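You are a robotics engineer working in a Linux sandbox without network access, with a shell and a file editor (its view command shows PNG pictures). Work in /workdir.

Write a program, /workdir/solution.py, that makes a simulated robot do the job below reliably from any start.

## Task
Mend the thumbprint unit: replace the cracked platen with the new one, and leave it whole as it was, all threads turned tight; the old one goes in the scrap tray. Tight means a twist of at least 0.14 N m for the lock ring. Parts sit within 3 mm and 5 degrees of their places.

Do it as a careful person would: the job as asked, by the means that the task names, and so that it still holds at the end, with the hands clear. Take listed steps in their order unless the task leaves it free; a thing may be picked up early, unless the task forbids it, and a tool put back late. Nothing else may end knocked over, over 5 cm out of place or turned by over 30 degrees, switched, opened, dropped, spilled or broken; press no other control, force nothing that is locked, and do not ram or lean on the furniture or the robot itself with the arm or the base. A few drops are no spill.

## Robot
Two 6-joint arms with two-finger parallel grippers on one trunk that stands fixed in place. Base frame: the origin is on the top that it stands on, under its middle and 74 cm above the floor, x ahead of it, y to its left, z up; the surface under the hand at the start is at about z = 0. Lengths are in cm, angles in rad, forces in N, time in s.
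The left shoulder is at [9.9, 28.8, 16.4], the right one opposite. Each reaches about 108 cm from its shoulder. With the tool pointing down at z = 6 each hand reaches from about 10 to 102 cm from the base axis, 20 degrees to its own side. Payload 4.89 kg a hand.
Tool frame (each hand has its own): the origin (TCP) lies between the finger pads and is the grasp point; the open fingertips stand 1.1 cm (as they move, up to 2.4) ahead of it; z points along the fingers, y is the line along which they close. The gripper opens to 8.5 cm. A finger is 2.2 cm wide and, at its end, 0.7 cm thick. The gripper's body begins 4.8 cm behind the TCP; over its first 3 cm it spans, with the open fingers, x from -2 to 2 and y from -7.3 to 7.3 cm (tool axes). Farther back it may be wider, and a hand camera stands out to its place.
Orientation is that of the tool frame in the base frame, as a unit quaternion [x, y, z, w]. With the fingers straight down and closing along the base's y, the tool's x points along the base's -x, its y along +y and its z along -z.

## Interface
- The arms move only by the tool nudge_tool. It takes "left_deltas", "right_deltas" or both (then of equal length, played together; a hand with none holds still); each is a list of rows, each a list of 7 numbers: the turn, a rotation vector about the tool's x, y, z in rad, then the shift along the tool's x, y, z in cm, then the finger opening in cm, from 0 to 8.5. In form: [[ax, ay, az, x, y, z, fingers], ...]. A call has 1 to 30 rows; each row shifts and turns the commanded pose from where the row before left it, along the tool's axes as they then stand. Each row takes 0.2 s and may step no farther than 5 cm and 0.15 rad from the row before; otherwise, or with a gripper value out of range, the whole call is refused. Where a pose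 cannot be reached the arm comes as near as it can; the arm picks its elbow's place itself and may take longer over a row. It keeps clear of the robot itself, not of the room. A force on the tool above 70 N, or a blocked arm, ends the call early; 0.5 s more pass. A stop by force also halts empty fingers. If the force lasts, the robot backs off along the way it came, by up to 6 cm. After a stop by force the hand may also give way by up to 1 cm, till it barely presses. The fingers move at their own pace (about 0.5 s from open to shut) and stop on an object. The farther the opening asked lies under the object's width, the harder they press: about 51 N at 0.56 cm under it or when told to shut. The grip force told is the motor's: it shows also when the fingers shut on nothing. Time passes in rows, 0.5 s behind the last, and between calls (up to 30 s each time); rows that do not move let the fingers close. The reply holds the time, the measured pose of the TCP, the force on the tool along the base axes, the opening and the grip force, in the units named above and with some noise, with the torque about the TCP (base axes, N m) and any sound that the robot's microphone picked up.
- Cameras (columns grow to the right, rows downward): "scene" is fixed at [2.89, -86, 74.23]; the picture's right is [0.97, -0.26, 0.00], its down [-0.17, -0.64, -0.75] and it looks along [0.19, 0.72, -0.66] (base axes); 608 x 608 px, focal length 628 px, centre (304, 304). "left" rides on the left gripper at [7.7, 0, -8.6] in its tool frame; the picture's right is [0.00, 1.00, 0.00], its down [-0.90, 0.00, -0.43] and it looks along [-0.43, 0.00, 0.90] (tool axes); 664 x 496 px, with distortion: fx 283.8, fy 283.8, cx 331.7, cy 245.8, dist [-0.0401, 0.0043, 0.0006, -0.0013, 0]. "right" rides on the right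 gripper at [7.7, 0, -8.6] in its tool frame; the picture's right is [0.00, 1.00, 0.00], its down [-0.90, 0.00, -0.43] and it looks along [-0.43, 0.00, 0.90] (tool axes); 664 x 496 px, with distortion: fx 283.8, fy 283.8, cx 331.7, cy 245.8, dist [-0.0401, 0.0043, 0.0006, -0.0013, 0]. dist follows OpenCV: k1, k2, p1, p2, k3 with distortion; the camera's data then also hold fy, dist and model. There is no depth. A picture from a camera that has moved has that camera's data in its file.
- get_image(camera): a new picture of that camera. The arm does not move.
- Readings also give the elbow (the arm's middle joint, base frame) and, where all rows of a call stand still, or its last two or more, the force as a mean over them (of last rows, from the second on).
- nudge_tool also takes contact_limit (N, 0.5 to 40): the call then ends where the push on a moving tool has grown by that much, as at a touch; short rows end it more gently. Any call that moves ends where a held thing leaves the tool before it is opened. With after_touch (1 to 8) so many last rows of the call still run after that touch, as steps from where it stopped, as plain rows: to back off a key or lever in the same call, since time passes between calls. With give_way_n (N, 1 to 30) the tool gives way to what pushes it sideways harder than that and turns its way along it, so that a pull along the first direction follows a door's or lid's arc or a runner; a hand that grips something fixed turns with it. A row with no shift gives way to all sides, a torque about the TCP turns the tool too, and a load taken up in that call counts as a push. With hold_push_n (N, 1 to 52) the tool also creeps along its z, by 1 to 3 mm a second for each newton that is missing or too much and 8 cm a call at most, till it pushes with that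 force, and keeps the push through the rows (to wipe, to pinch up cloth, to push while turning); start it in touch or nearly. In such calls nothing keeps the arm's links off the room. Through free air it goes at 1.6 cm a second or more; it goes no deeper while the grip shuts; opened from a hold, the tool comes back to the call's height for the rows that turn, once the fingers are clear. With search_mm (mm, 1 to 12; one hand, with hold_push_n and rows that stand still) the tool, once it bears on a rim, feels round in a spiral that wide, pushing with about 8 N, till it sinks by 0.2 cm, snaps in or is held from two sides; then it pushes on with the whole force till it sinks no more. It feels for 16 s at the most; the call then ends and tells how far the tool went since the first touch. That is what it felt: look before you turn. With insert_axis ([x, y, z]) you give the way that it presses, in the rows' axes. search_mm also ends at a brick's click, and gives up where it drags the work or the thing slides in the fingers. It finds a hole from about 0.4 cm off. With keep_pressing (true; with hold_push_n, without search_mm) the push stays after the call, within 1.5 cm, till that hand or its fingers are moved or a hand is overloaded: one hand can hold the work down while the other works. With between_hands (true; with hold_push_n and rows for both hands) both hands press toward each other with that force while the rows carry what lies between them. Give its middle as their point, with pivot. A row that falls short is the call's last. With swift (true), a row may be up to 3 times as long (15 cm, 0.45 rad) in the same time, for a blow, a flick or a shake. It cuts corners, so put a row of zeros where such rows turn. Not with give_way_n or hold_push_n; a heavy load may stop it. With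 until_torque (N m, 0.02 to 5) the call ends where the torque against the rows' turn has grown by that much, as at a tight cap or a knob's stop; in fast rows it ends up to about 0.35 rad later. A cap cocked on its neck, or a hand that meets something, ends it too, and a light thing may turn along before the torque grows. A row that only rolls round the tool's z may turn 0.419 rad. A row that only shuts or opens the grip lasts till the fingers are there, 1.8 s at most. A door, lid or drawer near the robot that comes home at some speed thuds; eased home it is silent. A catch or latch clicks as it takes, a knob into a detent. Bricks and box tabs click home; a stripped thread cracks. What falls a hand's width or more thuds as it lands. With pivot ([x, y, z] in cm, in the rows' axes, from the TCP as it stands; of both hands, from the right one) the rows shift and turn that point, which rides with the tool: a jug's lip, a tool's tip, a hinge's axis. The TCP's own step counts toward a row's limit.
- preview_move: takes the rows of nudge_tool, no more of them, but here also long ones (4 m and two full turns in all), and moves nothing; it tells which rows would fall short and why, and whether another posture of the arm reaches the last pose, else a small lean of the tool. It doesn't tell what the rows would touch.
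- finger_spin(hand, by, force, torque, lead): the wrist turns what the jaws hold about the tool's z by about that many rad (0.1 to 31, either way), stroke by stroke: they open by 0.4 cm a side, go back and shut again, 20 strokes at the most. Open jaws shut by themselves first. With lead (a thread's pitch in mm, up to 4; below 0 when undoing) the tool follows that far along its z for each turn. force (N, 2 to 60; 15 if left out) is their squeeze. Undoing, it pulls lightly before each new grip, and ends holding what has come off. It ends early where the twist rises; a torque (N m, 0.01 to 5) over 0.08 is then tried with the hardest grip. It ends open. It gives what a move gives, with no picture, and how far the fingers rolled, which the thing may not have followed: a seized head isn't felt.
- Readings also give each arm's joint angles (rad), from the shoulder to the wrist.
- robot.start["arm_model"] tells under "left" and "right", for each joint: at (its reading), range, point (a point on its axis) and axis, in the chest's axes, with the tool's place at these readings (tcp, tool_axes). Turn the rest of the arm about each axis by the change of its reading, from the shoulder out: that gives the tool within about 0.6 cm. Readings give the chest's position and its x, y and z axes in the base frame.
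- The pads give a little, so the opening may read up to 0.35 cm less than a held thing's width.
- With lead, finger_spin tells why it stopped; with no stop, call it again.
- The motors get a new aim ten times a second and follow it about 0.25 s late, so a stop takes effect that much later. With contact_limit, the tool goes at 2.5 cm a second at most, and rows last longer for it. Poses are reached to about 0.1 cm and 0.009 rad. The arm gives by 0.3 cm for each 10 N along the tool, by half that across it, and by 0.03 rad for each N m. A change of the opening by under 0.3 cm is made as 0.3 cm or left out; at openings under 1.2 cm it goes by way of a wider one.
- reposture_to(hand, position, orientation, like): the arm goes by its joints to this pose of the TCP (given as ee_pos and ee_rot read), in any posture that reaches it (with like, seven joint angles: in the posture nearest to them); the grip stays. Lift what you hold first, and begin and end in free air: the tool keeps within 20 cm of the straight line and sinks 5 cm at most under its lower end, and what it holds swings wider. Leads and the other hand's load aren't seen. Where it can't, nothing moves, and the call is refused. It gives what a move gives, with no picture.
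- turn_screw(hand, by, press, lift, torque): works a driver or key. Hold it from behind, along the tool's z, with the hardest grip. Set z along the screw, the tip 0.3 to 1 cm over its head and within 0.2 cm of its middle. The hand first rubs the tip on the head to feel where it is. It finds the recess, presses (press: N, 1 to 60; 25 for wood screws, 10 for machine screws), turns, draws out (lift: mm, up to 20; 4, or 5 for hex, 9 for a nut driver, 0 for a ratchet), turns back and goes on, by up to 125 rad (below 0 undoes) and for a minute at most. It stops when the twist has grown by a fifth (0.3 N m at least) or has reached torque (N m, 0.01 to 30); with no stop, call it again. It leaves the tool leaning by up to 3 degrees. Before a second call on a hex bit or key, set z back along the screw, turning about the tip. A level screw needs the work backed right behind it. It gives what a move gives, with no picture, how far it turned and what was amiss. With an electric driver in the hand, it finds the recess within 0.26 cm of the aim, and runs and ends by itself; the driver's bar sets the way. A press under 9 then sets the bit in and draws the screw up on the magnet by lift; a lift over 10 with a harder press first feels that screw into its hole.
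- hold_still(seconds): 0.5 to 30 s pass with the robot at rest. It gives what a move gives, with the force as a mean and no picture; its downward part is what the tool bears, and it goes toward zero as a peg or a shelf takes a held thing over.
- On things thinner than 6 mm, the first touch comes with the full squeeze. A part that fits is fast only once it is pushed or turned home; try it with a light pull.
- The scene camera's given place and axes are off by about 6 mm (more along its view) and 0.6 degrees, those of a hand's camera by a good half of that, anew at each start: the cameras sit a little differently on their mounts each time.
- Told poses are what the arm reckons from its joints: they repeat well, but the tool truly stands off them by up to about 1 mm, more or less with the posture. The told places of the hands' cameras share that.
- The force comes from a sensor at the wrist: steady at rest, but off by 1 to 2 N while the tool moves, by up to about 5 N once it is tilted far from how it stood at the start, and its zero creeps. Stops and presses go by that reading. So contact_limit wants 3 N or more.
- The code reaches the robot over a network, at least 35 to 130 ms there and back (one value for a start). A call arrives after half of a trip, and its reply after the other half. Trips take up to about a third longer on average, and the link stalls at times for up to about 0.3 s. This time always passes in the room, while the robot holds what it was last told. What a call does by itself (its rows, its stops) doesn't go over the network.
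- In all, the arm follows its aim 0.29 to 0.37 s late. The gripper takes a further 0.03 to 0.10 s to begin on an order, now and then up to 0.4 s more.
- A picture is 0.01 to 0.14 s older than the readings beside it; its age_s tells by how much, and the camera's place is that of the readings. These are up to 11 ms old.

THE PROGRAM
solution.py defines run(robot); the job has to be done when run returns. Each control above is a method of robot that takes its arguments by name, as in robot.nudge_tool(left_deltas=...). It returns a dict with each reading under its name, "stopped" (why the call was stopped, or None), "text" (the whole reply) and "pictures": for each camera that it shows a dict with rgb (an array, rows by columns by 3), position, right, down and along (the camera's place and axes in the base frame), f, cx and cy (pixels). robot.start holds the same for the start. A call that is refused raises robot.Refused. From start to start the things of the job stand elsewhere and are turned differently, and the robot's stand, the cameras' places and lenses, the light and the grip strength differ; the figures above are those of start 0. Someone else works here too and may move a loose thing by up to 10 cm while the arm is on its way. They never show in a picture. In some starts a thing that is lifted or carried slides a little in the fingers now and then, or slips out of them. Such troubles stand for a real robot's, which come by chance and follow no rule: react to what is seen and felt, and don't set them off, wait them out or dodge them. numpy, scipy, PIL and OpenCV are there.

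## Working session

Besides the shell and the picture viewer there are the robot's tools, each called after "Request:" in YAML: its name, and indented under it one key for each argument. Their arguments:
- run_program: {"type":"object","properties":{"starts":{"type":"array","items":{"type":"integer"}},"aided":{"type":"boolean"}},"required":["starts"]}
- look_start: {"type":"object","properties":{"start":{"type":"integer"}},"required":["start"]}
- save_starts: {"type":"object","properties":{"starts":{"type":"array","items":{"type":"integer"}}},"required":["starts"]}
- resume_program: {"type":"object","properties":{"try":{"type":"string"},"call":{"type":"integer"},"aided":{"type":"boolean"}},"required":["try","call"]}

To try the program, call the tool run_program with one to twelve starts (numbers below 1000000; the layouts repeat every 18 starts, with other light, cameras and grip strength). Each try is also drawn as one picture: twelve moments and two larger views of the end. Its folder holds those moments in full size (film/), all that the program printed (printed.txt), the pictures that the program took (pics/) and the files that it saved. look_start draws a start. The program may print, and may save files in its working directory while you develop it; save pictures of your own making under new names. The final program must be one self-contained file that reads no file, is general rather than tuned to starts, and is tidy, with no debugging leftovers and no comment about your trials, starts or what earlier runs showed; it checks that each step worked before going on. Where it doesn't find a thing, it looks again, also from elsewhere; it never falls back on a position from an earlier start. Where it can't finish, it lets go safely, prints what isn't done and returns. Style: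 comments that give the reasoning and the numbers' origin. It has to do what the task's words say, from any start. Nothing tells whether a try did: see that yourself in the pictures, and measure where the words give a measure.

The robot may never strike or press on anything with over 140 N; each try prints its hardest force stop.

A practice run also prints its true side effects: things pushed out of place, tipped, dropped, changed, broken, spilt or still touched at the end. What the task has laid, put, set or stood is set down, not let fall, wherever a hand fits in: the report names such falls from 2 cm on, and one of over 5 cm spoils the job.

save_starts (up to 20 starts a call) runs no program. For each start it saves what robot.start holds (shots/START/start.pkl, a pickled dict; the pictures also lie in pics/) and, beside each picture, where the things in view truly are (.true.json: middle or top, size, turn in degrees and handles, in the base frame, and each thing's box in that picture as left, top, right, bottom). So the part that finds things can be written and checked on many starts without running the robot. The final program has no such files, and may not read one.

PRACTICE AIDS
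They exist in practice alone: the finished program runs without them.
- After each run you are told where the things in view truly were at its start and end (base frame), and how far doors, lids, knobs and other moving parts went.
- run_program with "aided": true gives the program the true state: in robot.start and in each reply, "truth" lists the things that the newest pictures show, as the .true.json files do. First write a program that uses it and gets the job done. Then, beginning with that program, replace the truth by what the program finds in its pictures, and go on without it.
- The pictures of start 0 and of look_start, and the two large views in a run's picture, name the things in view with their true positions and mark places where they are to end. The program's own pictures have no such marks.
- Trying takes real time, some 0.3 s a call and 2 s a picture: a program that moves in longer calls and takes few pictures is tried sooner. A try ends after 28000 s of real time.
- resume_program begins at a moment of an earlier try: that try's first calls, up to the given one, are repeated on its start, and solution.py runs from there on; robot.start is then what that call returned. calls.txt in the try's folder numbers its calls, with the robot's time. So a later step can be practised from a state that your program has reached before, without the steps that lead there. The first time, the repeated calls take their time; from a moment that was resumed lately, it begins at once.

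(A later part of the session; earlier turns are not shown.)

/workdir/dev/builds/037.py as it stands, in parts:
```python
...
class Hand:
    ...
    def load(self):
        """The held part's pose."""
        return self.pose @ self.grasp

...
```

Request:
run_program:
  starts: [201,202,203,204,205,206,207,208,209,210,211,212]
  aided: false

```text
start 201: the program ran to its end; ended at 863 s after 686 calls; force stops 0; side effects: none; picture: runs/037_start201/film.png
truly, at the start (base frame, cm): thumbprint unit middle [25.0, -8.9, 3.2], turned -135.0 degrees; platen middle [26.5, -26.2, 1.6], turned -70.0 degrees; finger guide middle [25.0, -8.9, 6.9], turned -135.0 degrees; cracked platen middle [25.0, -8.9, 7.1], turned -135.0 degrees; scrap tray top [27.0, 19.0, 0.4], turned -90.0 degrees; leaflet middle [50.3, -31.5, 13.3], turned -78.0 degrees; scrap tray middle [27.0, 19.0, 1.4], turned -90.0 degrees
truly, at the end (base frame, cm): thumbprint unit middle [24.8, -9.0, 3.2], turned -135.0 degrees; platen middle [24.8, -9.0, 7.1], turned -85.0 degrees; platen seal middle [24.8, -9.0, 7.7], turned 135.0 degrees; lock ring middle [24.8, -9.0, 7.0], turned -37.0 degrees; finger guide middle [24.8, -9.0, 6.9], turned -135.0 degrees; cracked platen middle [27.3, 18.8, 1.8], turned -113.0 degrees; scrap tray top [27.0, 19.0, 0.4], turned -90.0 degrees; leaflet middle [50.3, -31.5, 13.3], turned -78.0 degrees
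The unit is mended.

start 202: the program ran to its end; ended at 870 s after 700 calls; force stops 0; side effects: none; picture: runs/037_start202/film.png
truly, at the start (base frame, cm): thumbprint unit middle [24.0, 1.8, 3.2], turned -72.0 degrees; platen middle [11.7, -16.5, 1.6], turned -145.0 degrees; lock ring middle [24.0, 1.8, 7.0], turned -72.0 degrees; finger guide middle [24.0, 1.8, 6.9], turned -72.0 degrees; cracked platen middle [24.0, 1.8, 7.1], turned -72.0 degrees; scrap tray top [27.0, 24.0, 0.4], turned -90.0 degrees; leaflet middle [53.1, -32.1, 13.3], turned -94.0 degrees; scrap tray middle [27.0, 24.0, 1.4], turned -90.0 degrees
truly, at the end (base frame, cm): thumbprint unit middle [24.0, 1.8, 3.2], turned -73.0 degrees; platen middle [23.9, 1.7, 7.1], turned -147.0 degrees; platen seal middle [23.9, 1.8, 7.7], turned 176.0 degrees; lock ring middle [24.0, 1.8, 7.0], turned -23.0 degrees; finger guide middle [24.0, 1.8, 6.9], turned -73.0 degrees; cracked platen middle [27.3, 23.5, 1.8], turned -102.0 degrees; scrap tray top [27.0, 24.0, 0.4], turned -90.0 degrees; leaflet middle [53.1, -32.1, 13.3], turned -94.0 degrees; scrap tray middle [27.0, 24.0, 1.4], turned -90.0 degrees
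The unit is mended.

start 203: the program ran to its end; ended at 1160 s after 951 calls; force stops 0; side effects: none; picture: runs/037_start203/film.png
truly, at the start (base frame, cm): thumbprint unit middle [21.6, 2.3, 3.2], turned -150.0 degrees; platen middle [21.1, -15.6, 1.6], turned 133.0 degrees; lock ring middle [21.6, 2.3, 7.0], turned -150.0 degrees; finger guide middle [21.6, 2.3, 6.9], turned -150.0 degrees; cracked platen middle [21.6, 2.3, 7.1], turned -150.0 degrees; scrap tray top [32.0, 24.0, 0.4], turned -90.0 degrees; leaflet middle [56.0, -33.8, 13.3], turned -102.0 degrees; scrap tray middle [32.0, 24.0, 1.4], turned -90.0 degrees
truly, at the end (base frame, cm): thumbprint unit middle [21.6, 2.2, 3.2], turned -150.0 degrees; platen middle [21.7, 2.2, 7.1], turned 141.0 degrees; lock ring middle [21.6, 2.2, 7.0], turned 10.0 degrees; finger guide middle [21.6, 2.2, 6.9], turned -149.0 degrees; cracked platen middle [32.0, 23.5, 1.8], turned 80.0 degrees; scrap tray top [32.0, 24.0, 0.4], turned -90.0 degrees; leaflet middle [56.0, -33.8, 13.3], turned -102.0 degrees; scrap tray middle [32.0, 24.0, 1.4], turned -90.0 degrees
Trouble: the lock ring slipped out of the fingers
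Trouble: the lock ring slipped out of the fingers
Trouble: the lock ring is not where it was
The unit is mended.

start 204: the program ran to its end; ended at 928 s after 733 calls; force stops 0; side effects: none; picture: runs/037_start204/film.png
truly, at the start (base frame, cm): thumbprint unit middle [28.9, -5.0, 3.2], turned -95.0 degrees; platen middle [13.8, -11.8, 1.6], turned 175.0 degrees; finger guide middle [28.9, -5.0, 6.9], turned -95.0 degrees; cracked platen middle [28.9, -5.0, 7.1], turned -95.0 degrees; leaflet middle [44.9, -45.7, 13.3], turned -101.0 degrees
truly, at the end (base frame, cm): thumbprint unit middle [28.7, -5.1, 3.2], turned -96.0 degrees; platen middle [28.7, -5.1, 7.1], turned 167.0 degrees; lock ring middle [28.7, -5.1, 7.0], turned -37.0 degrees; finger guide middle [28.7, -5.1, 6.9], turned -96.0 degrees; cracked platen middle [21.9, 13.7, 1.8], turned -125.0 degrees; scrap tray top [22.0, 14.0, 0.4], turned -90.0 degrees; leaflet middle [44.9, -45.7, 13.3], turned -101.0 degrees
Trouble: the new platen is not where it was
The unit is mended.

start 205: the program ran to its end; ended at 882 s after 748 calls; force stops 0; side effects: none; picture: runs/037_start205/film.png
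truly, at the start (base frame, cm): thumbprint unit middle [9.9, -14.6, 3.2], turned -48.0 degrees; platen middle [28.2, -4.9, 1.6], turned -170.0 degrees; lock ring middle [9.9, -14.6, 7.0], turned -48.0 degrees; finger guide middle [9.9, -14.6, 6.9], turned -48.0 degrees; cracked platen middle [9.9, -14.6, 7.1], turned -48.0 degrees; scrap tray top [22.0, 14.0, 0.4], turned -90.0 degrees; leaflet middle [39.2, -36.5, 13.3], turned -106.0 degrees
truly, at the end (base frame, cm): thumbprint unit middle [9.8, -14.8, 3.2], turned -48.0 degrees; platen middle [9.8, -14.8, 7.1], turned -149.0 degrees; platen seal middle [9.8, -14.8, 7.7], turned -160.0 degrees; lock ring middle [9.8, -14.8, 7.0], turned 53.0 degrees; finger guide middle [9.8, -14.8, 6.9], turned -48.0 degrees; cracked platen middle [21.6, 13.8, 1.8], turned -127.0 degrees; scrap tray top [22.0, 14.0, 0.4], turned -90.0 degrees; leaflet middle [39.2, -36.5, 13.3], turned -106.0 degrees
Trouble: the seal is not where it was
The unit is mended.

start 206: the program ran to its end; ended at 861 s after 696 calls; force stops 0; side effects: none; picture: runs/037_start206/film.png
truly, at the start (base frame, cm): thumbprint unit middle [17.4, -5.8, 3.2], turned -73.0 degrees; platen middle [32.5, -3.1, 1.6], turned -110.0 degrees; finger guide middle [17.4, -5.8, 6.9], turned -73.0 degrees; cracked platen middle [17.4, -5.8, 7.1], turned -73.0 degrees; scrap tray top [27.0, 19.0, 0.4], turned -90.0 degrees; leaflet middle [41.8, -35.8, 13.3], turned -85.0 degrees; scrap tray middle [27.0, 19.0, 1.4], turned -90.0 degrees
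truly, at the end (base frame, cm): thumbprint unit middle [17.3, -6.0, 3.2], turned -73.0 degrees; platen middle [17.3, -6.0, 7.1], turned -113.0 degrees; platen seal middle [17.2, -6.0, 7.7], turned 175.0 degrees; lock ring middle [17.3, -6.0, 7.0], turned -21.0 degrees; finger guide middle [17.3, -6.0, 6.9], turned -73.0 degrees; cracked platen middle [27.0, 19.5, 1.8], turned -112.0 degrees; scrap tray top [27.0, 19.0, 0.4], turned -90.0 degrees; leaflet middle [41.8, -35.8, 13.3], turned -85.0 degrees; scrap tray middle [27.0, 19.0, 1.4], turned -90.0 degrees
The unit is mended.

start 207: the program ran to its end; ended at 871 s after 714 calls; force stops 0; side effects: none; picture: runs/037_start207/film.png
truly, at the start (base frame, cm): thumbprint unit middle [20.0, 2.5, 3.2], turned -152.0 degrees; platen middle [20.4, -27.5, 1.6], turned 141.0 degrees; finger guide middle [20.0, 2.5, 6.9], turned -152.0 degrees; cracked platen middle [20.0, 2.5, 7.1], turned -152.0 degrees; scrap tray top [22.0, 24.0, 0.4], turned -90.0 degrees; leaflet middle [50.2, -36.8, 13.3], turned -92.0 degrees; scrap tray middle [22.0, 24.0, 1.4], turned -90.0 degrees
truly, at the end (base frame, cm): thumbprint unit middle [20.0, 2.4, 3.2], turned -151.0 degrees; platen middle [20.1, 2.4, 7.1], turned 150.0 degrees; lock ring middle [20.0, 2.4, 7.0], turned -59.0 degrees; finger guide middle [20.0, 2.4, 6.9], turned -151.0 degrees; cracked platen middle [21.6, 21.5, 1.8], turned 167.0 degrees; scrap tray top [22.0, 24.0, 0.4], turned -90.0 degrees; leaflet middle [50.2, -36.8, 13.3], turned -92.0 degrees; scrap tray middle [22.0, 24.0, 1.4], turned -90.0 degrees
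The unit is mended.

start 208: the program ran to its end; ended at 905 s after 706 calls; force stops 0; side effects: none; picture: runs/037_start208/film.png
truly, at the start (base frame, cm): thumbprint unit middle [15.3, 15.0, 3.2], turned 110.0 degrees; platen middle [4.5, 8.9, 1.6], turned -3.0 degrees; finger guide middle [15.3, 15.0, 6.9], turned 110.0 degrees; cracked platen middle [15.3, 15.0, 7.1], turned 110.0 degrees; scrap tray top [22.6, -11.3, 0.4], turned 135.0 degrees; scrap tray middle [22.6, -11.3, 1.4], turned 135.0 degrees
truly, at the end (base frame, cm): thumbprint unit middle [15.1, 15.2, 3.2], turned 110.0 degrees; platen middle [15.1, 15.3, 7.1], turned 23.0 degrees; lock ring middle [15.1, 15.2, 7.0], turned 77.0 degrees; finger guide middle [15.1, 15.2, 6.9], turned 110.0 degrees; cracked platen middle [22.6, -11.2, 1.8], turned -50.0 degrees; scrap tray top [22.6, -11.3, 0.4], turned 135.0 degrees
The unit is mended.

start 209: the program ran to its end; ended at 983 s after 831 calls; force stops 0; side effects: none; picture: runs/037_start209/film.png
truly, at the start (base frame, cm): thumbprint unit middle [31.6, -13.3, 3.2], turned -69.0 degrees; platen middle [23.5, -36.3, 1.6], turned 110.0 degrees; lock ring middle [31.6, -13.3, 7.0], turned -69.0 degrees; finger guide middle [31.6, -13.3, 6.9], turned -69.0 degrees; cracked platen middle [31.6, -13.3, 7.1], turned -69.0 degrees; leaflet middle [53.7, -41.5, 13.3], turned -90.0 degrees
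truly, at the end (base frame, cm): thumbprint unit middle [31.5, -13.4, 3.2], turned -69.0 degrees; platen middle [31.5, -13.4, 7.1], turned 103.0 degrees; platen seal middle [31.5, -13.4, 7.7], turned -157.0 degrees; lock ring middle [31.5, -13.4, 7.0], turned 10.0 degrees; finger guide middle [31.5, -13.4, 6.9], turned -69.0 degrees; cracked platen middle [27.4, 19.3, 1.8], turned -111.0 degrees; scrap tray top [27.1, 19.0, 0.4], turned -90.0 degrees; leaflet middle [53.7, -41.5, 13.3], turned -90.0 degrees; scrap tray middle [27.1, 19.0, 1.4], turned -90.0 degrees
Trouble: the seal is not where it was
The unit is mended.

start 210: the program ran to its end; ended at 338 s after 302 calls; force stops 0; side effects: none; picture: runs/037_start210/film.png
truly, at the start (base frame, cm): thumbprint unit middle [13.4, 6.8, 3.2], turned -106.0 degrees; platen middle [28.7, 1.8, 1.6], turned 12.0 degrees; finger guide middle [13.4, 6.8, 6.9], turned -106.0 degrees; cracked platen middle [13.4, 6.8, 7.1], turned -106.0 degrees; scrap tray top [22.0, 29.0, 0.4], turned -90.0 degrees; scrap tray middle [22.0, 29.0, 1.4], turned -90.0 degrees
truly, at the end (base frame, cm): thumbprint unit middle [19.1, -9.0, 3.2], turned -70.0 degrees; platen middle [28.7, 1.8, 1.6], turned 12.0 degrees; lock ring middle [19.1, -9.0, 7.0], turned -70.0 degrees; finger guide middle [19.1, -9.0, 6.9], turned -70.0 degrees; cracked platen middle [19.1, -8.9, 7.1], turned -70.0 degrees; scrap tray top [22.0, 29.0, 0.4], turned -90.0 degrees; leaflet middle [42.7, -32.8, 13.3], turned -77.0 degrees; scrap tray middle [22.0, 29.0, 1.4], turned -90.0 degrees
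Trouble: the right hand could not get to [19. -9.  8.]
Trouble: the unit is not to be seen
Trouble: the unit is not to be seen
Trouble: the unit is not to be seen
Trouble: the unit is not to be seen
Trouble: the unit is not to be seen
Trouble: the unit is not to be seen
Trouble: the unit is not to be seen
Not done: take off the finger guide; undo the lock ring; take the cracked platen out; lay the cracked platen in the tray; set the seal aside; put in the new platen; put in the seal; put in the lock ring; put in the finger guide

start 211: the program ran to its end; ended at 831 s after 697 calls; force stops 0; side effects: none; picture: runs/037_start211/film.png
truly, at the start (base frame, cm): thumbprint unit middle [20.7, 3.1, 3.2], turned -68.0 degrees; platen middle [31.8, -26.2, 1.6], turned -120.0 degrees; lock ring middle [20.7, 3.1, 7.0], turned -68.0 degrees; finger guide middle [20.7, 3.1, 6.9], turned -68.0 degrees; cracked platen middle [20.7, 3.1, 7.1], turned -68.0 degrees; scrap tray top [32.0, 24.0, 0.4], turned -90.0 degrees; leaflet middle [49.8, -34.0, 13.3], turned -83.0 degrees; scrap tray middle [32.0, 24.0, 1.4], turned -90.0 degrees
truly, at the end (base frame, cm): thumbprint unit middle [20.6, 2.9, 3.2], turned -68.0 degrees; platen seal middle [20.6, 3.0, 7.7], turned -179.0 degrees; lock ring middle [20.6, 2.9, 7.0], turned -11.0 degrees; cracked platen middle [32.1, 23.5, 1.8], turned -100.0 degrees; scrap tray top [32.0, 24.0, 0.4], turned -90.0 degrees; leaflet middle [49.8, -34.0, 13.3], turned -83.0 degrees; scrap tray middle [32.0, 24.0, 1.4], turned -90.0 degrees
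The unit is mended.

start 212: the program ran to its end; ended at 912 s after 749 calls; force stops 0; side effects: none; picture: runs/037_start212/film.png
truly, at the start (base frame, cm): thumbprint unit middle [14.7, -8.9, 3.2], turned -95.0 degrees; platen middle [27.7, -9.3, 1.6], turned 50.0 degrees; lock ring middle [14.7, -8.9, 7.0], turned -95.0 degrees; finger guide middle [14.7, -8.9, 6.9], turned -95.0 degrees; cracked platen middle [14.7, -8.9, 7.1], turned -95.0 degrees; scrap tray top [22.0, 14.0, 0.4], turned -90.0 degrees; leaflet middle [45.9, -43.6, 13.3], turned -104.0 degrees
truly, at the end (base frame, cm): thumbprint unit middle [14.6, -9.0, 3.2], turned -95.0 degrees; platen middle [14.5, -9.0, 7.1], turned 48.0 degrees; platen seal middle [14.5, -9.0, 7.7], turned 159.0 degrees; lock ring middle [14.6, -9.0, 7.0], turned -18.0 degrees; finger guide middle [14.6, -9.0, 6.9], turned -96.0 degrees; cracked platen middle [22.1, 14.1, 1.8], turned -125.0 degrees; scrap tray top [22.0, 14.0, 0.4], turned -90.0 degrees; leaflet middle [45.9, -43.6, 13.3], turned -104.0 degrees
The unit is mended.
```

View /workdir/runs/037_start210/film.png

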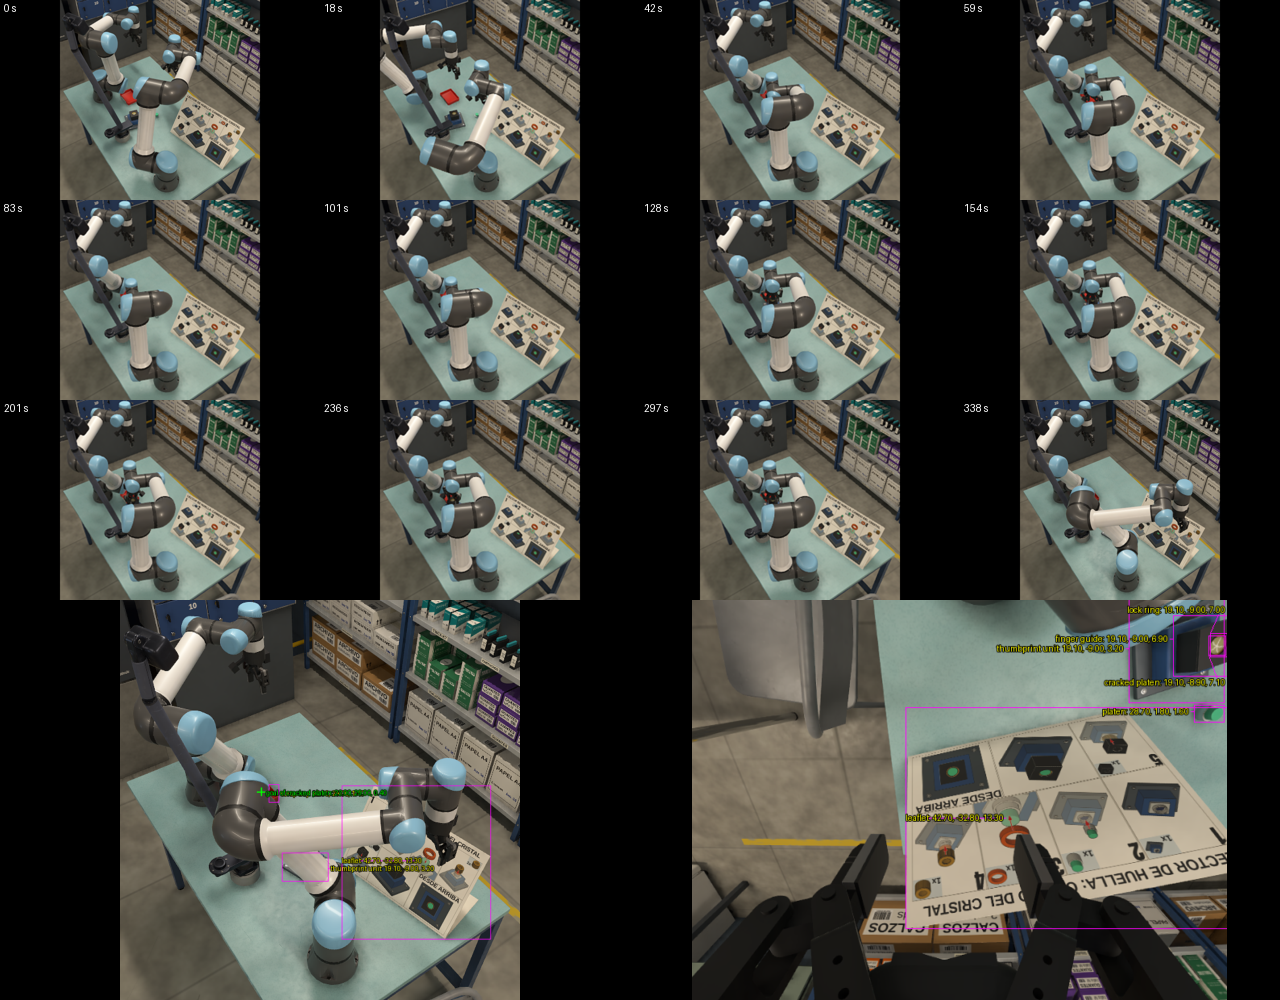

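View /workdir/runs/037_start211/film.png

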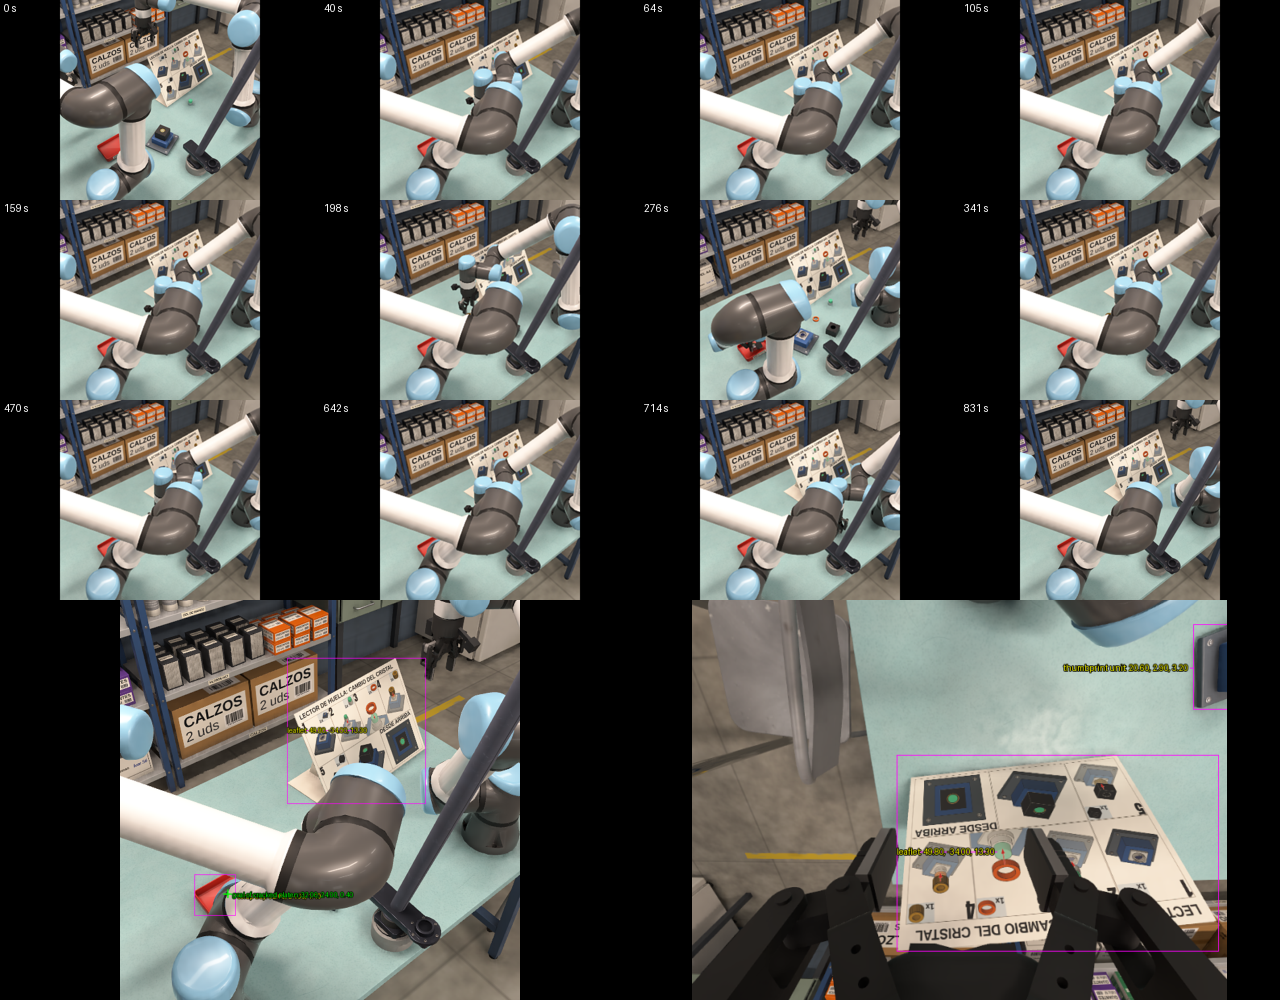

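```bash
cd /workdir && ls runs/037_start210 runs/037_start210/pics | head -100; cut -c1-220 runs/037_start210/calls.txt | sed -n 1,150p
```

```text
runs/037_start210:
calls.txt
film
film.png
pics
printed.txt
solution.py

runs/037_start210/pics:
000_left.json
000_left.png
000_right.json
000_right.png
000_scene.json
000_scene.png
006_right.json
006_right.png
007_left.json
007_left.png
011_right.json
011_right.png
012_left.json
012_left.png
021_right.json
021_right.png
027_right.json
027_right.png
033_right.json
033_right.png
038_right.json
038_right.png
044_right.json
044_right.png
049_right.json
049_right.png
055_right.json
055_right.png
060_right.json
060_right.png
066_right.json
066_right.png
071_right.json
071_right.png
081_right.json
081_right.png
088_right.json
088_right.png
100_right.json
100_right.png
120_right.json
120_right.png
123_right.json
123_right.png
129_right.json
129_right.png
135_right.json
135_right.png
140_right.json
140_right.png
146_right.json
146_right.png
152_right.json
152_right.png
155_right.json
155_right.png
160_right.json
160_right.png
166_right.json
166_right.png
171_right.json
171_right.png
177_right.json
177_right.png
182_right.json
182_right.png
185_right.json
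185_right.png
191_right.json
191_right.png
196_right.json
196_right.png
202_right.json
202_right.png
207_right.json
207_right.png
212_right.json
212_right.png
216_right.json
216_right.png
221_right.json
221_right.png
227_right.json
227_right.png
232_right.json
232_right.png
237_right.json
237_right.png
243_right.json
243_right.png
246_right.json
1 1.8 s nudge_tool
2 3.5 s nudge_tool
3 6.5 s nudge_tool
4 10.3 s nudge_tool
5 10.4 s get_image
6 11.9 s get_image
7 14.8 s nudge_tool
8 16.8 s nudge_tool
9 16.8 s get_image
10 18.0 s get_image
11 18.9 s preview_move
12 22.3 s nudge_tool
13 22.4 s preview_move
14 22.6 s preview_move
15 25.4 s nudge_tool
16 26.4 s nudge_tool
17 26.5 s get_image
18 26.9 s preview_move
19 27.1 s preview_move
20 31.5 s nudge_tool
21 32.5 s nudge_tool
22 32.5 s get_image
23 32.7 s preview_move
24 32.9 s preview_move
25 36.0 s nudge_tool
26 37.0 s nudge_tool
27 37.1 s get_image
28 37.2 s preview_move
29 37.4 s preview_move
30 40.7 s nudge_tool
31 41.7 s nudge_tool
32 41.8 s get_image
33 41.9 s preview_move
34 42.1 s preview_move
35 45.3 s nudge_tool
36 46.2 s nudge_tool
37 46.3 s get_image
38 46.4 s preview_move
39 48.0 s nudge_tool
40 49.0 s nudge_tool
41 49.0 s get_image
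42 49.2 s preview_move
43 49.4 s preview_move
44 52.6 s nudge_tool
45 53.5 s nudge_tool
46 53.6 s get_image
47 53.8 s preview_move
48 53.9 s preview_move
49 57.3 s nudge_tool
50 58.2 s nudge_tool
51 58.4 s get_image
52 58.5 s preview_move
53 58.6 s preview_move
54 61.8 s nudge_tool
55 62.8 s nudge_tool
56 62.9 s get_image
57 63.3 s preview_move
58 63.5 s preview_move
59 65.9 s nudge_tool
60 66.0 s get_image
61 67.2 s nudge_tool
62 70.3 s nudge_tool
63 71.5 s nudge_tool
64 72.7 s nudge_tool
65 73.8 s nudge_tool
66 75.0 s nudge_tool
67 76.8 s nudge_tool
68 76.9 s get_image
69 78.6 s nudge_tool
70 80.9 s nudge_tool
71 83.3 s nudge_tool
72 85.3 s nudge_tool
73 87.2 s nudge_tool
74 87.2 s get_image
75 88.8 s nudge_tool
76 91.2 s nudge_tool
77 93.6 s nudge_tool
78 94.7 s nudge_tool
79 95.9 s nudge_tool
80 97.1 s nudge_tool
81 99.5 s nudge_tool
82 101.3 s nudge_tool
83 101.4 s get_image
84 103.0 s nudge_tool
85 105.8 s nudge_tool
86 107.4 s nudge_tool
87 107.9 s preview_move
88 108.0 s preview_move
89 110.8 s nudge_tool
90 112.3 s nudge_tool
91 113.5 s nudge_tool
92 114.7 s nudge_tool
93 116.5 s nudge_tool
94 119.0 s nudge_tool
95 121.4 s nudge_tool
96 121.5 s preview_move
97 121.7 s preview_move
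98 124.8 s nudge_tool
99 125.8 s nudge_tool
100 125.9 s get_image
101 126.3 s preview_move
102 127.3 s nudge_tool
103 127.4 s get_image
104 127.8 s preview_move
105 128.0 s preview_move
106 131.2 s nudge_tool
107 132.1 s nudge_tool
108 132.2 s get_image
109 132.7 s preview_move
110 132.9 s preview_move
111 138.2 s nudge_tool
112 139.2 s nudge_tool
113 139.3 s get_image
114 139.7 s preview_move
115 139.9 s preview_move
116 144.2 s nudge_tool
117 145.2 s nudge_tool
118 145.3 s get_image
119 145.9 s preview_move
120 146.1 s preview_move
121 149.4 s nudge_tool
122 150.4 s nudge_tool
123 150.5 s get_image
124 150.9 s preview_move
125 151.0 s preview_move
126 153.2 s nudge_tool
127 154.2 s nudge_tool
128 154.2 s get_image
129 154.6 s preview_move
130 155.6 s nudge_tool
131 155.7 s get_image
132 156.0 s preview_move
133 156.2 s preview_move
134 159.5 s nudge_tool
135 160.5 s nudge_tool
136 160.6 s get_image
137 161.1 s preview_move
138 161.3 s preview_move
139 166.6 s nudge_tool
140 167.6 s nudge_tool
141 167.7 s get_image
142 168.2 s preview_move
143 168.3 s preview_move
144 172.7 s nudge_tool
145 173.7 s nudge_tool
146 173.8 s get_image
147 174.3 s preview_move
148 174.5 s preview_move
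149 177.9 s nudge_tool
150 178.8 s nudge_tool
```

```bash
cd /workdir && python3 - <<'E'
import cv2, json, numpy as np, glob
def sheet(files,out,cols=3):
    ims=[]
    for f in files:
        im=cv2.imread(f); j=json.load(open(f.replace('.png','.json')))
        cv2.putText(im,f.split('/')[-1]+' '+str(np.round(j['position'],1)),(5,20),0,0.6,(0,0,255),2); ims.append(im)
    while len(ims)%cols: ims.append(ims[0]*0)
    cv2.imwrite(out,np.vstack([np.hstack(ims[i:i+cols]) for i in range(0,len(ims),cols)]))
d='runs/037_start210/pics/'
sheet([d+f'{n}_right.png' for n in ('071','081','088','100','120','123')],'/tmp/a.png')
fs=sorted(glob.glob('runs/037_start211/pics/*_right.png'))
sheet(fs[-3:],'/tmp/b.png')
E
sed -n 55,100p runs/037_start210/calls.txt | tr '\n' ';'; ls runs/037_start210/pics | tr '\n' ' '
```

```text
55 62.8 s nudge_tool;56 62.9 s get_image;57 63.3 s preview_move;58 63.5 s preview_move;59 65.9 s nudge_tool;60 66.0 s get_image;61 67.2 s nudge_tool;62 70.3 s nudge_tool;63 71.5 s nudge_tool;64 72.7 s nudge_tool;65 73.8 s nudge_tool;66 75.0 s nudge_tool;67 76.8 s nudge_tool;68 76.9 s get_image;69 78.6 s nudge_tool;70 80.9 s nudge_tool;71 83.3 s nudge_tool;72 85.3 s nudge_tool;73 87.2 s nudge_tool;74 87.2 s get_image;75 88.8 s nudge_tool;76 91.2 s nudge_tool;77 93.6 s nudge_tool;78 94.7 s nudge_tool;79 95.9 s nudge_tool;80 97.1 s nudge_tool;81 99.5 s nudge_tool;82 101.3 s nudge_tool;83 101.4 s get_image;84 103.0 s nudge_tool;85 105.8 s nudge_tool;86 107.4 s nudge_tool;87 107.9 s preview_move;88 108.0 s preview_move;89 110.8 s nudge_tool;90 112.3 s nudge_tool;91 113.5 s nudge_tool;92 114.7 s nudge_tool;93 116.5 s nudge_tool;94 119.0 s nudge_tool;95 121.4 s nudge_tool;96 121.5 s preview_move;97 121.7 s preview_move;98 124.8 s nudge_tool;99 125.8 s nudge_tool;100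 125.9 s get_image;000_left.json 000_left.png 000_right.json 000_right.png 000_scene.json 000_scene.png 006_right.json 006_right.png 007_left.json 007_left.png 011_right.json 011_right.png 012_left.json 012_left.png 021_right.json 021_right.png 027_right.json 027_right.png 033_right.json 033_right.png 038_right.json 038_right.png 044_right.json 044_right.png 049_right.json 049_right.png 055_right.json 055_right.png 060_right.json 060_right.png 066_right.json 066_right.png 071_right.json 071_right.png 081_right.json 081_right.png 088_right.json 088_right.png 100_right.json 100_right.png 120_right.json 120_right.png 123_right.json 123_right.png 129_right.json 129_right.png 135_right.json 135_right.png 140_right.json 140_right.png 146_right.json 146_right.png 152_right.json 152_right.png 155_right.json 155_right.png 160_right.json 160_right.png 166_right.json 166_right.png 171_right.json 171_right.png 177_right.json 177_right.png 182_right.json 182_right.png 185_right.json 185_right.png 191_right.json 191_right.png 196_right.json 196_right.png 202_right.json 202_right.png 207_right.json 207_right.png 212_right.json 212_right.png 216_right.json 216_right.png 221_right.json 221_right.png 227_right.json 227_right.png 232_right.json 232_right.png 237_right.json 237_right.png 243_right.json 243_right.png 246_right.json 246_right.png 251_right.json 251_right.png 257_right.json 257_right.png 262_right.json 262_right.png 267_right.json 267_right.png 273_right.json 273_right.png 276_right.json 276_right.png 281_right.json 281_right.png 287_right.json 287_right.png 292_right.json 292_right.png 297_right.json 297_right.png 303_right.json 303_right.png 306_right.json 306_right.png 311_right.json 311_right.png 316_right.json 316_right.png 322_right.json 322_right.png 327_right.json 327_right.png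 
```

View /tmp/a.png

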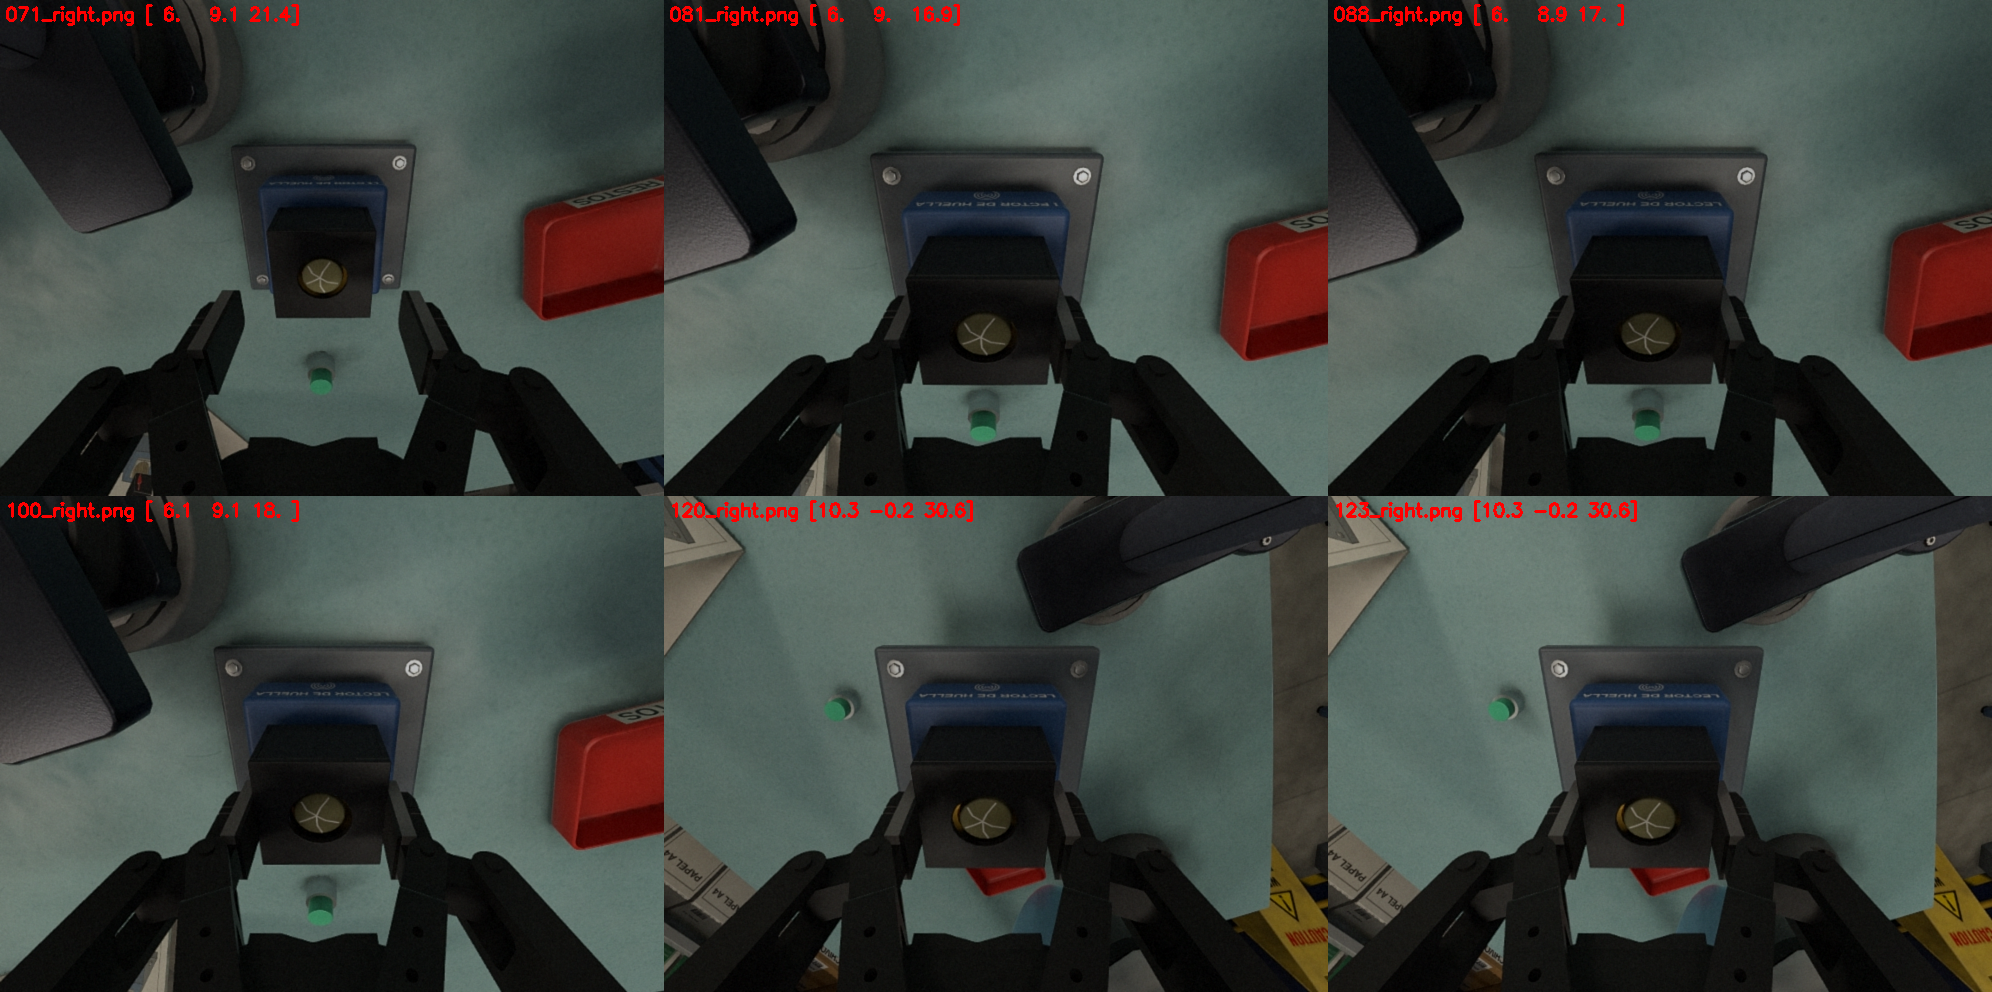

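View /tmp/b.png

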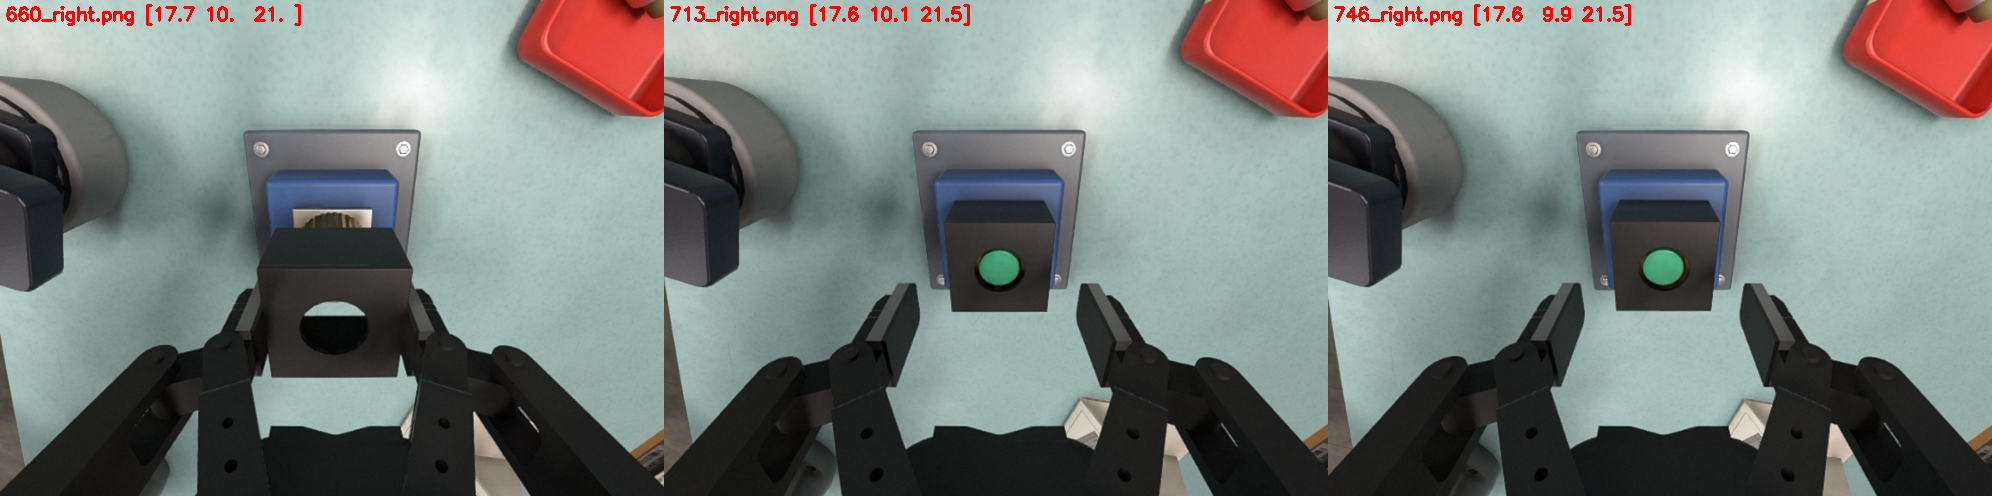

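```bash
cd /workdir && cp solution.py dev/final_037.py && cp -r dev/src dev/old/src_037 && cat dev/debug.py && grep -n "def lift_off" -A28 dev/src/e_handling.py && cat /tmp/ed.py
```

```text
# ===== development hooks =====
import pickle, traceback
np.set_printoptions(precision=2, suppress=True, linewidth=250)
_log = open('log.txt', 'w'); _n = [0]; _state = {}
def note(*a):
    f = lambda x: round(float(x), 2) if isinstance(x, (float, np.floating)) else x
    print(f"{_state['r'].get('time', 0):6.1f} c{_state.get('calls', 0)}", *map(f, a), file=_log, flush=True)
def _look(self):
    got = self.robot.get_image(camera=self.side); picture = got['pictures'][self.side]
    pic = dict(picture); pic['truth'] = got.get('truth'); pic['cam'] = self.side; pic['mount'] = self.mount.copy()
    pic['reply'] = {k: v for k, v in self.readings.items() if k not in ('pictures', 'arm_model', 'truth')}
    pic['held'] = self.held and self.held.name; pic['grasp'] = self.grasp
    pic['rgb'] = cv2.imencode('.png', pic['rgb'])[1]
    pickle.dump(pic, open(f'v{_n[0]:03d}.pkl', 'wb'))
    t = {x['name']: x for x in got.get('truth') or []}
    note(f'  v{_n[0]:03d}', self.side[0], self.pose[:3, 3], round(self.heading(self.pose), 2), ' '.join(
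        f"{k.split()[-1][:4] if k != 'cracked platen' else 'old'}{x['centre'][0]},{x['centre'][1]},{x['foot_top_z'][0]}" + (f"/t{x['tilt']}" if x['tilt'] else '') + (f"/y{x['yaw']:.0f}" if k in ('thumbprint unit', 'finger guide') else '')
        for k, x in t.items() if 'centre' in x and k not in ('leaflet',)))
    _n[0] += 1
    return View(picture, self.reads('ee_pos'), float(self.reads('finger_gap')), self.mount)
Hand.look = _look
class _Spy:
    def __init__(s, robot): s._r = robot; s.start = robot.start; s.Refused = robot.Refused
    def __getattr__(s, name):
        def call(**kw):
            _state['calls'] = _state.get('calls', 0) + 1
            got = getattr(s._r, name)(**kw)
            if got.get('stopped') and not (kw.get('contact_limit') and 'changed by' in got['stopped']): note('   STOP', got['stopped'][:200])
            for k in got:
                if 'sound' in k or 'heard' in k: note('   SOUND', k, got[k], got.get('right_force'), got.get('left_force'))
                if 'fall short' in k: note('   SHORT', k, str(got[k])[:200])
            return got
        return call
_init = Hand.__init__
def _hinit(self, robot, side, readings): _init(self, robot, side, readings); _state['r'] = readings
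Hand.__init__ = _hinit
import sys
_hit = set()
def _line(code, n):
    if code.co_filename.endswith('solution.py'): _hit.add(n)
    return sys.monitoring.DISABLE
sys.monitoring.use_tool_id(1, 'cov'); sys.monitoring.register_callback(1, sys.monitoring.events.LINE, _line); sys.monitoring.set_events(1, sys.monitoring.events.LINE)
_run = run
def run(robot):
    try: _run(_Spy(robot))
    except Exception as e:
        note('CRASH', traceback.format_exc()); print('CRASH', repr(e))
    open('cov.txt', 'w').write(' '.join(map(str, sorted(_hit))))
    print('time', _state['r']['time'], 'calls', _state['calls'], 'pics', _n[0])
108:    def lift_off(self):
109-        """Draw the held part straight up.
110-
111-        A push fit may hold more than the 19 N that the unit weighs. So the pull is kept to the 12 N that
112-        4.5 mm of the arm's give make, and the part is rocked about its foot: harder with each fresh grip.
113-        """
114-        hand, thing, level = self.hand, self.hand.held, self.hand.pose
115-        for rock in (0.015, 0.025, 0.04, 0.06):
116-            if not hand.held:
117-                self.close_on(thing, self.at[thing])
118-            hand.play(hand.rows_by(0.45 * Z, 0.16) + [STILL])
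119-            for axis in (X, Y):
120-                note('pull', rock, hand.wrench[:3])
121-                if hand.wrench[2] < -5:
122-                    rows = [np.r_[sense * rock * axis, 0, 0, 0] for sense in (1, 0, -1, -1, 0, 1)]
123-                    hand.play(rows + hand.rows_by(0.08 * Z, 0.1) + [STILL], pivot=list(hand.grasp[:3, 3]))
124-            if hand.wrench[2] >= -5:
125-                return hand.go(shifted(hand.pose, max(0, CLEAR - hand.lowest) * Z), step=0.6)
126-            hand.go(level)
127-            self.let_go(hand)
128-        raise Trouble(f'the {thing.name} does not come off')
129-
130-    def free_spots(self, hand):
131-        """Spots of bare table with room for the open hand, each with a cost; near the unit is cheap."""
132-        cells = self.table.CELLS
133-        room = cv2.distanceTransform(self.table.bare.astype(np.uint8), cv2.DIST_L2, 5)
134-        for thing, pose in self.at.items():
135-            room = np.minimum(room, apart(cells, pose[:3, 3]) - thing.radius)
136-        for column in self.fixed:
def sub(f,a,b):
    f='/workdir/dev/src/'+{'a':'a_head','b':'b_geo','c':'c_hand','d':'d_bench','e':'e_handling','f':'f_job'}[f]+'.py'
    s=open(f).read(); assert s.count(a)==1,(f,a,s.count(a)); open(f,'w').write(s.replace(a,b))
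def between(f,a,b,new):
    f='/workdir/dev/src/'+{'a':'a_head','b':'b_geo','c':'c_hand','d':'d_bench','e':'e_handling','f':'f_job'}[f]+'.py'
    s=open(f).read(); assert s.count(a)==1,(f,a,s.count(a)); i=s.index(a); j=s.index(b,i) if b else len(s); open(f,'w').write(s[:i]+new+s[j:])
def doc(f,head,text):
    indent=' '*(len(head)-len(head.lstrip())+4)
    sub(f,head+'\n',head+'\n'+indent+'"""'+text+'"""\n')
```

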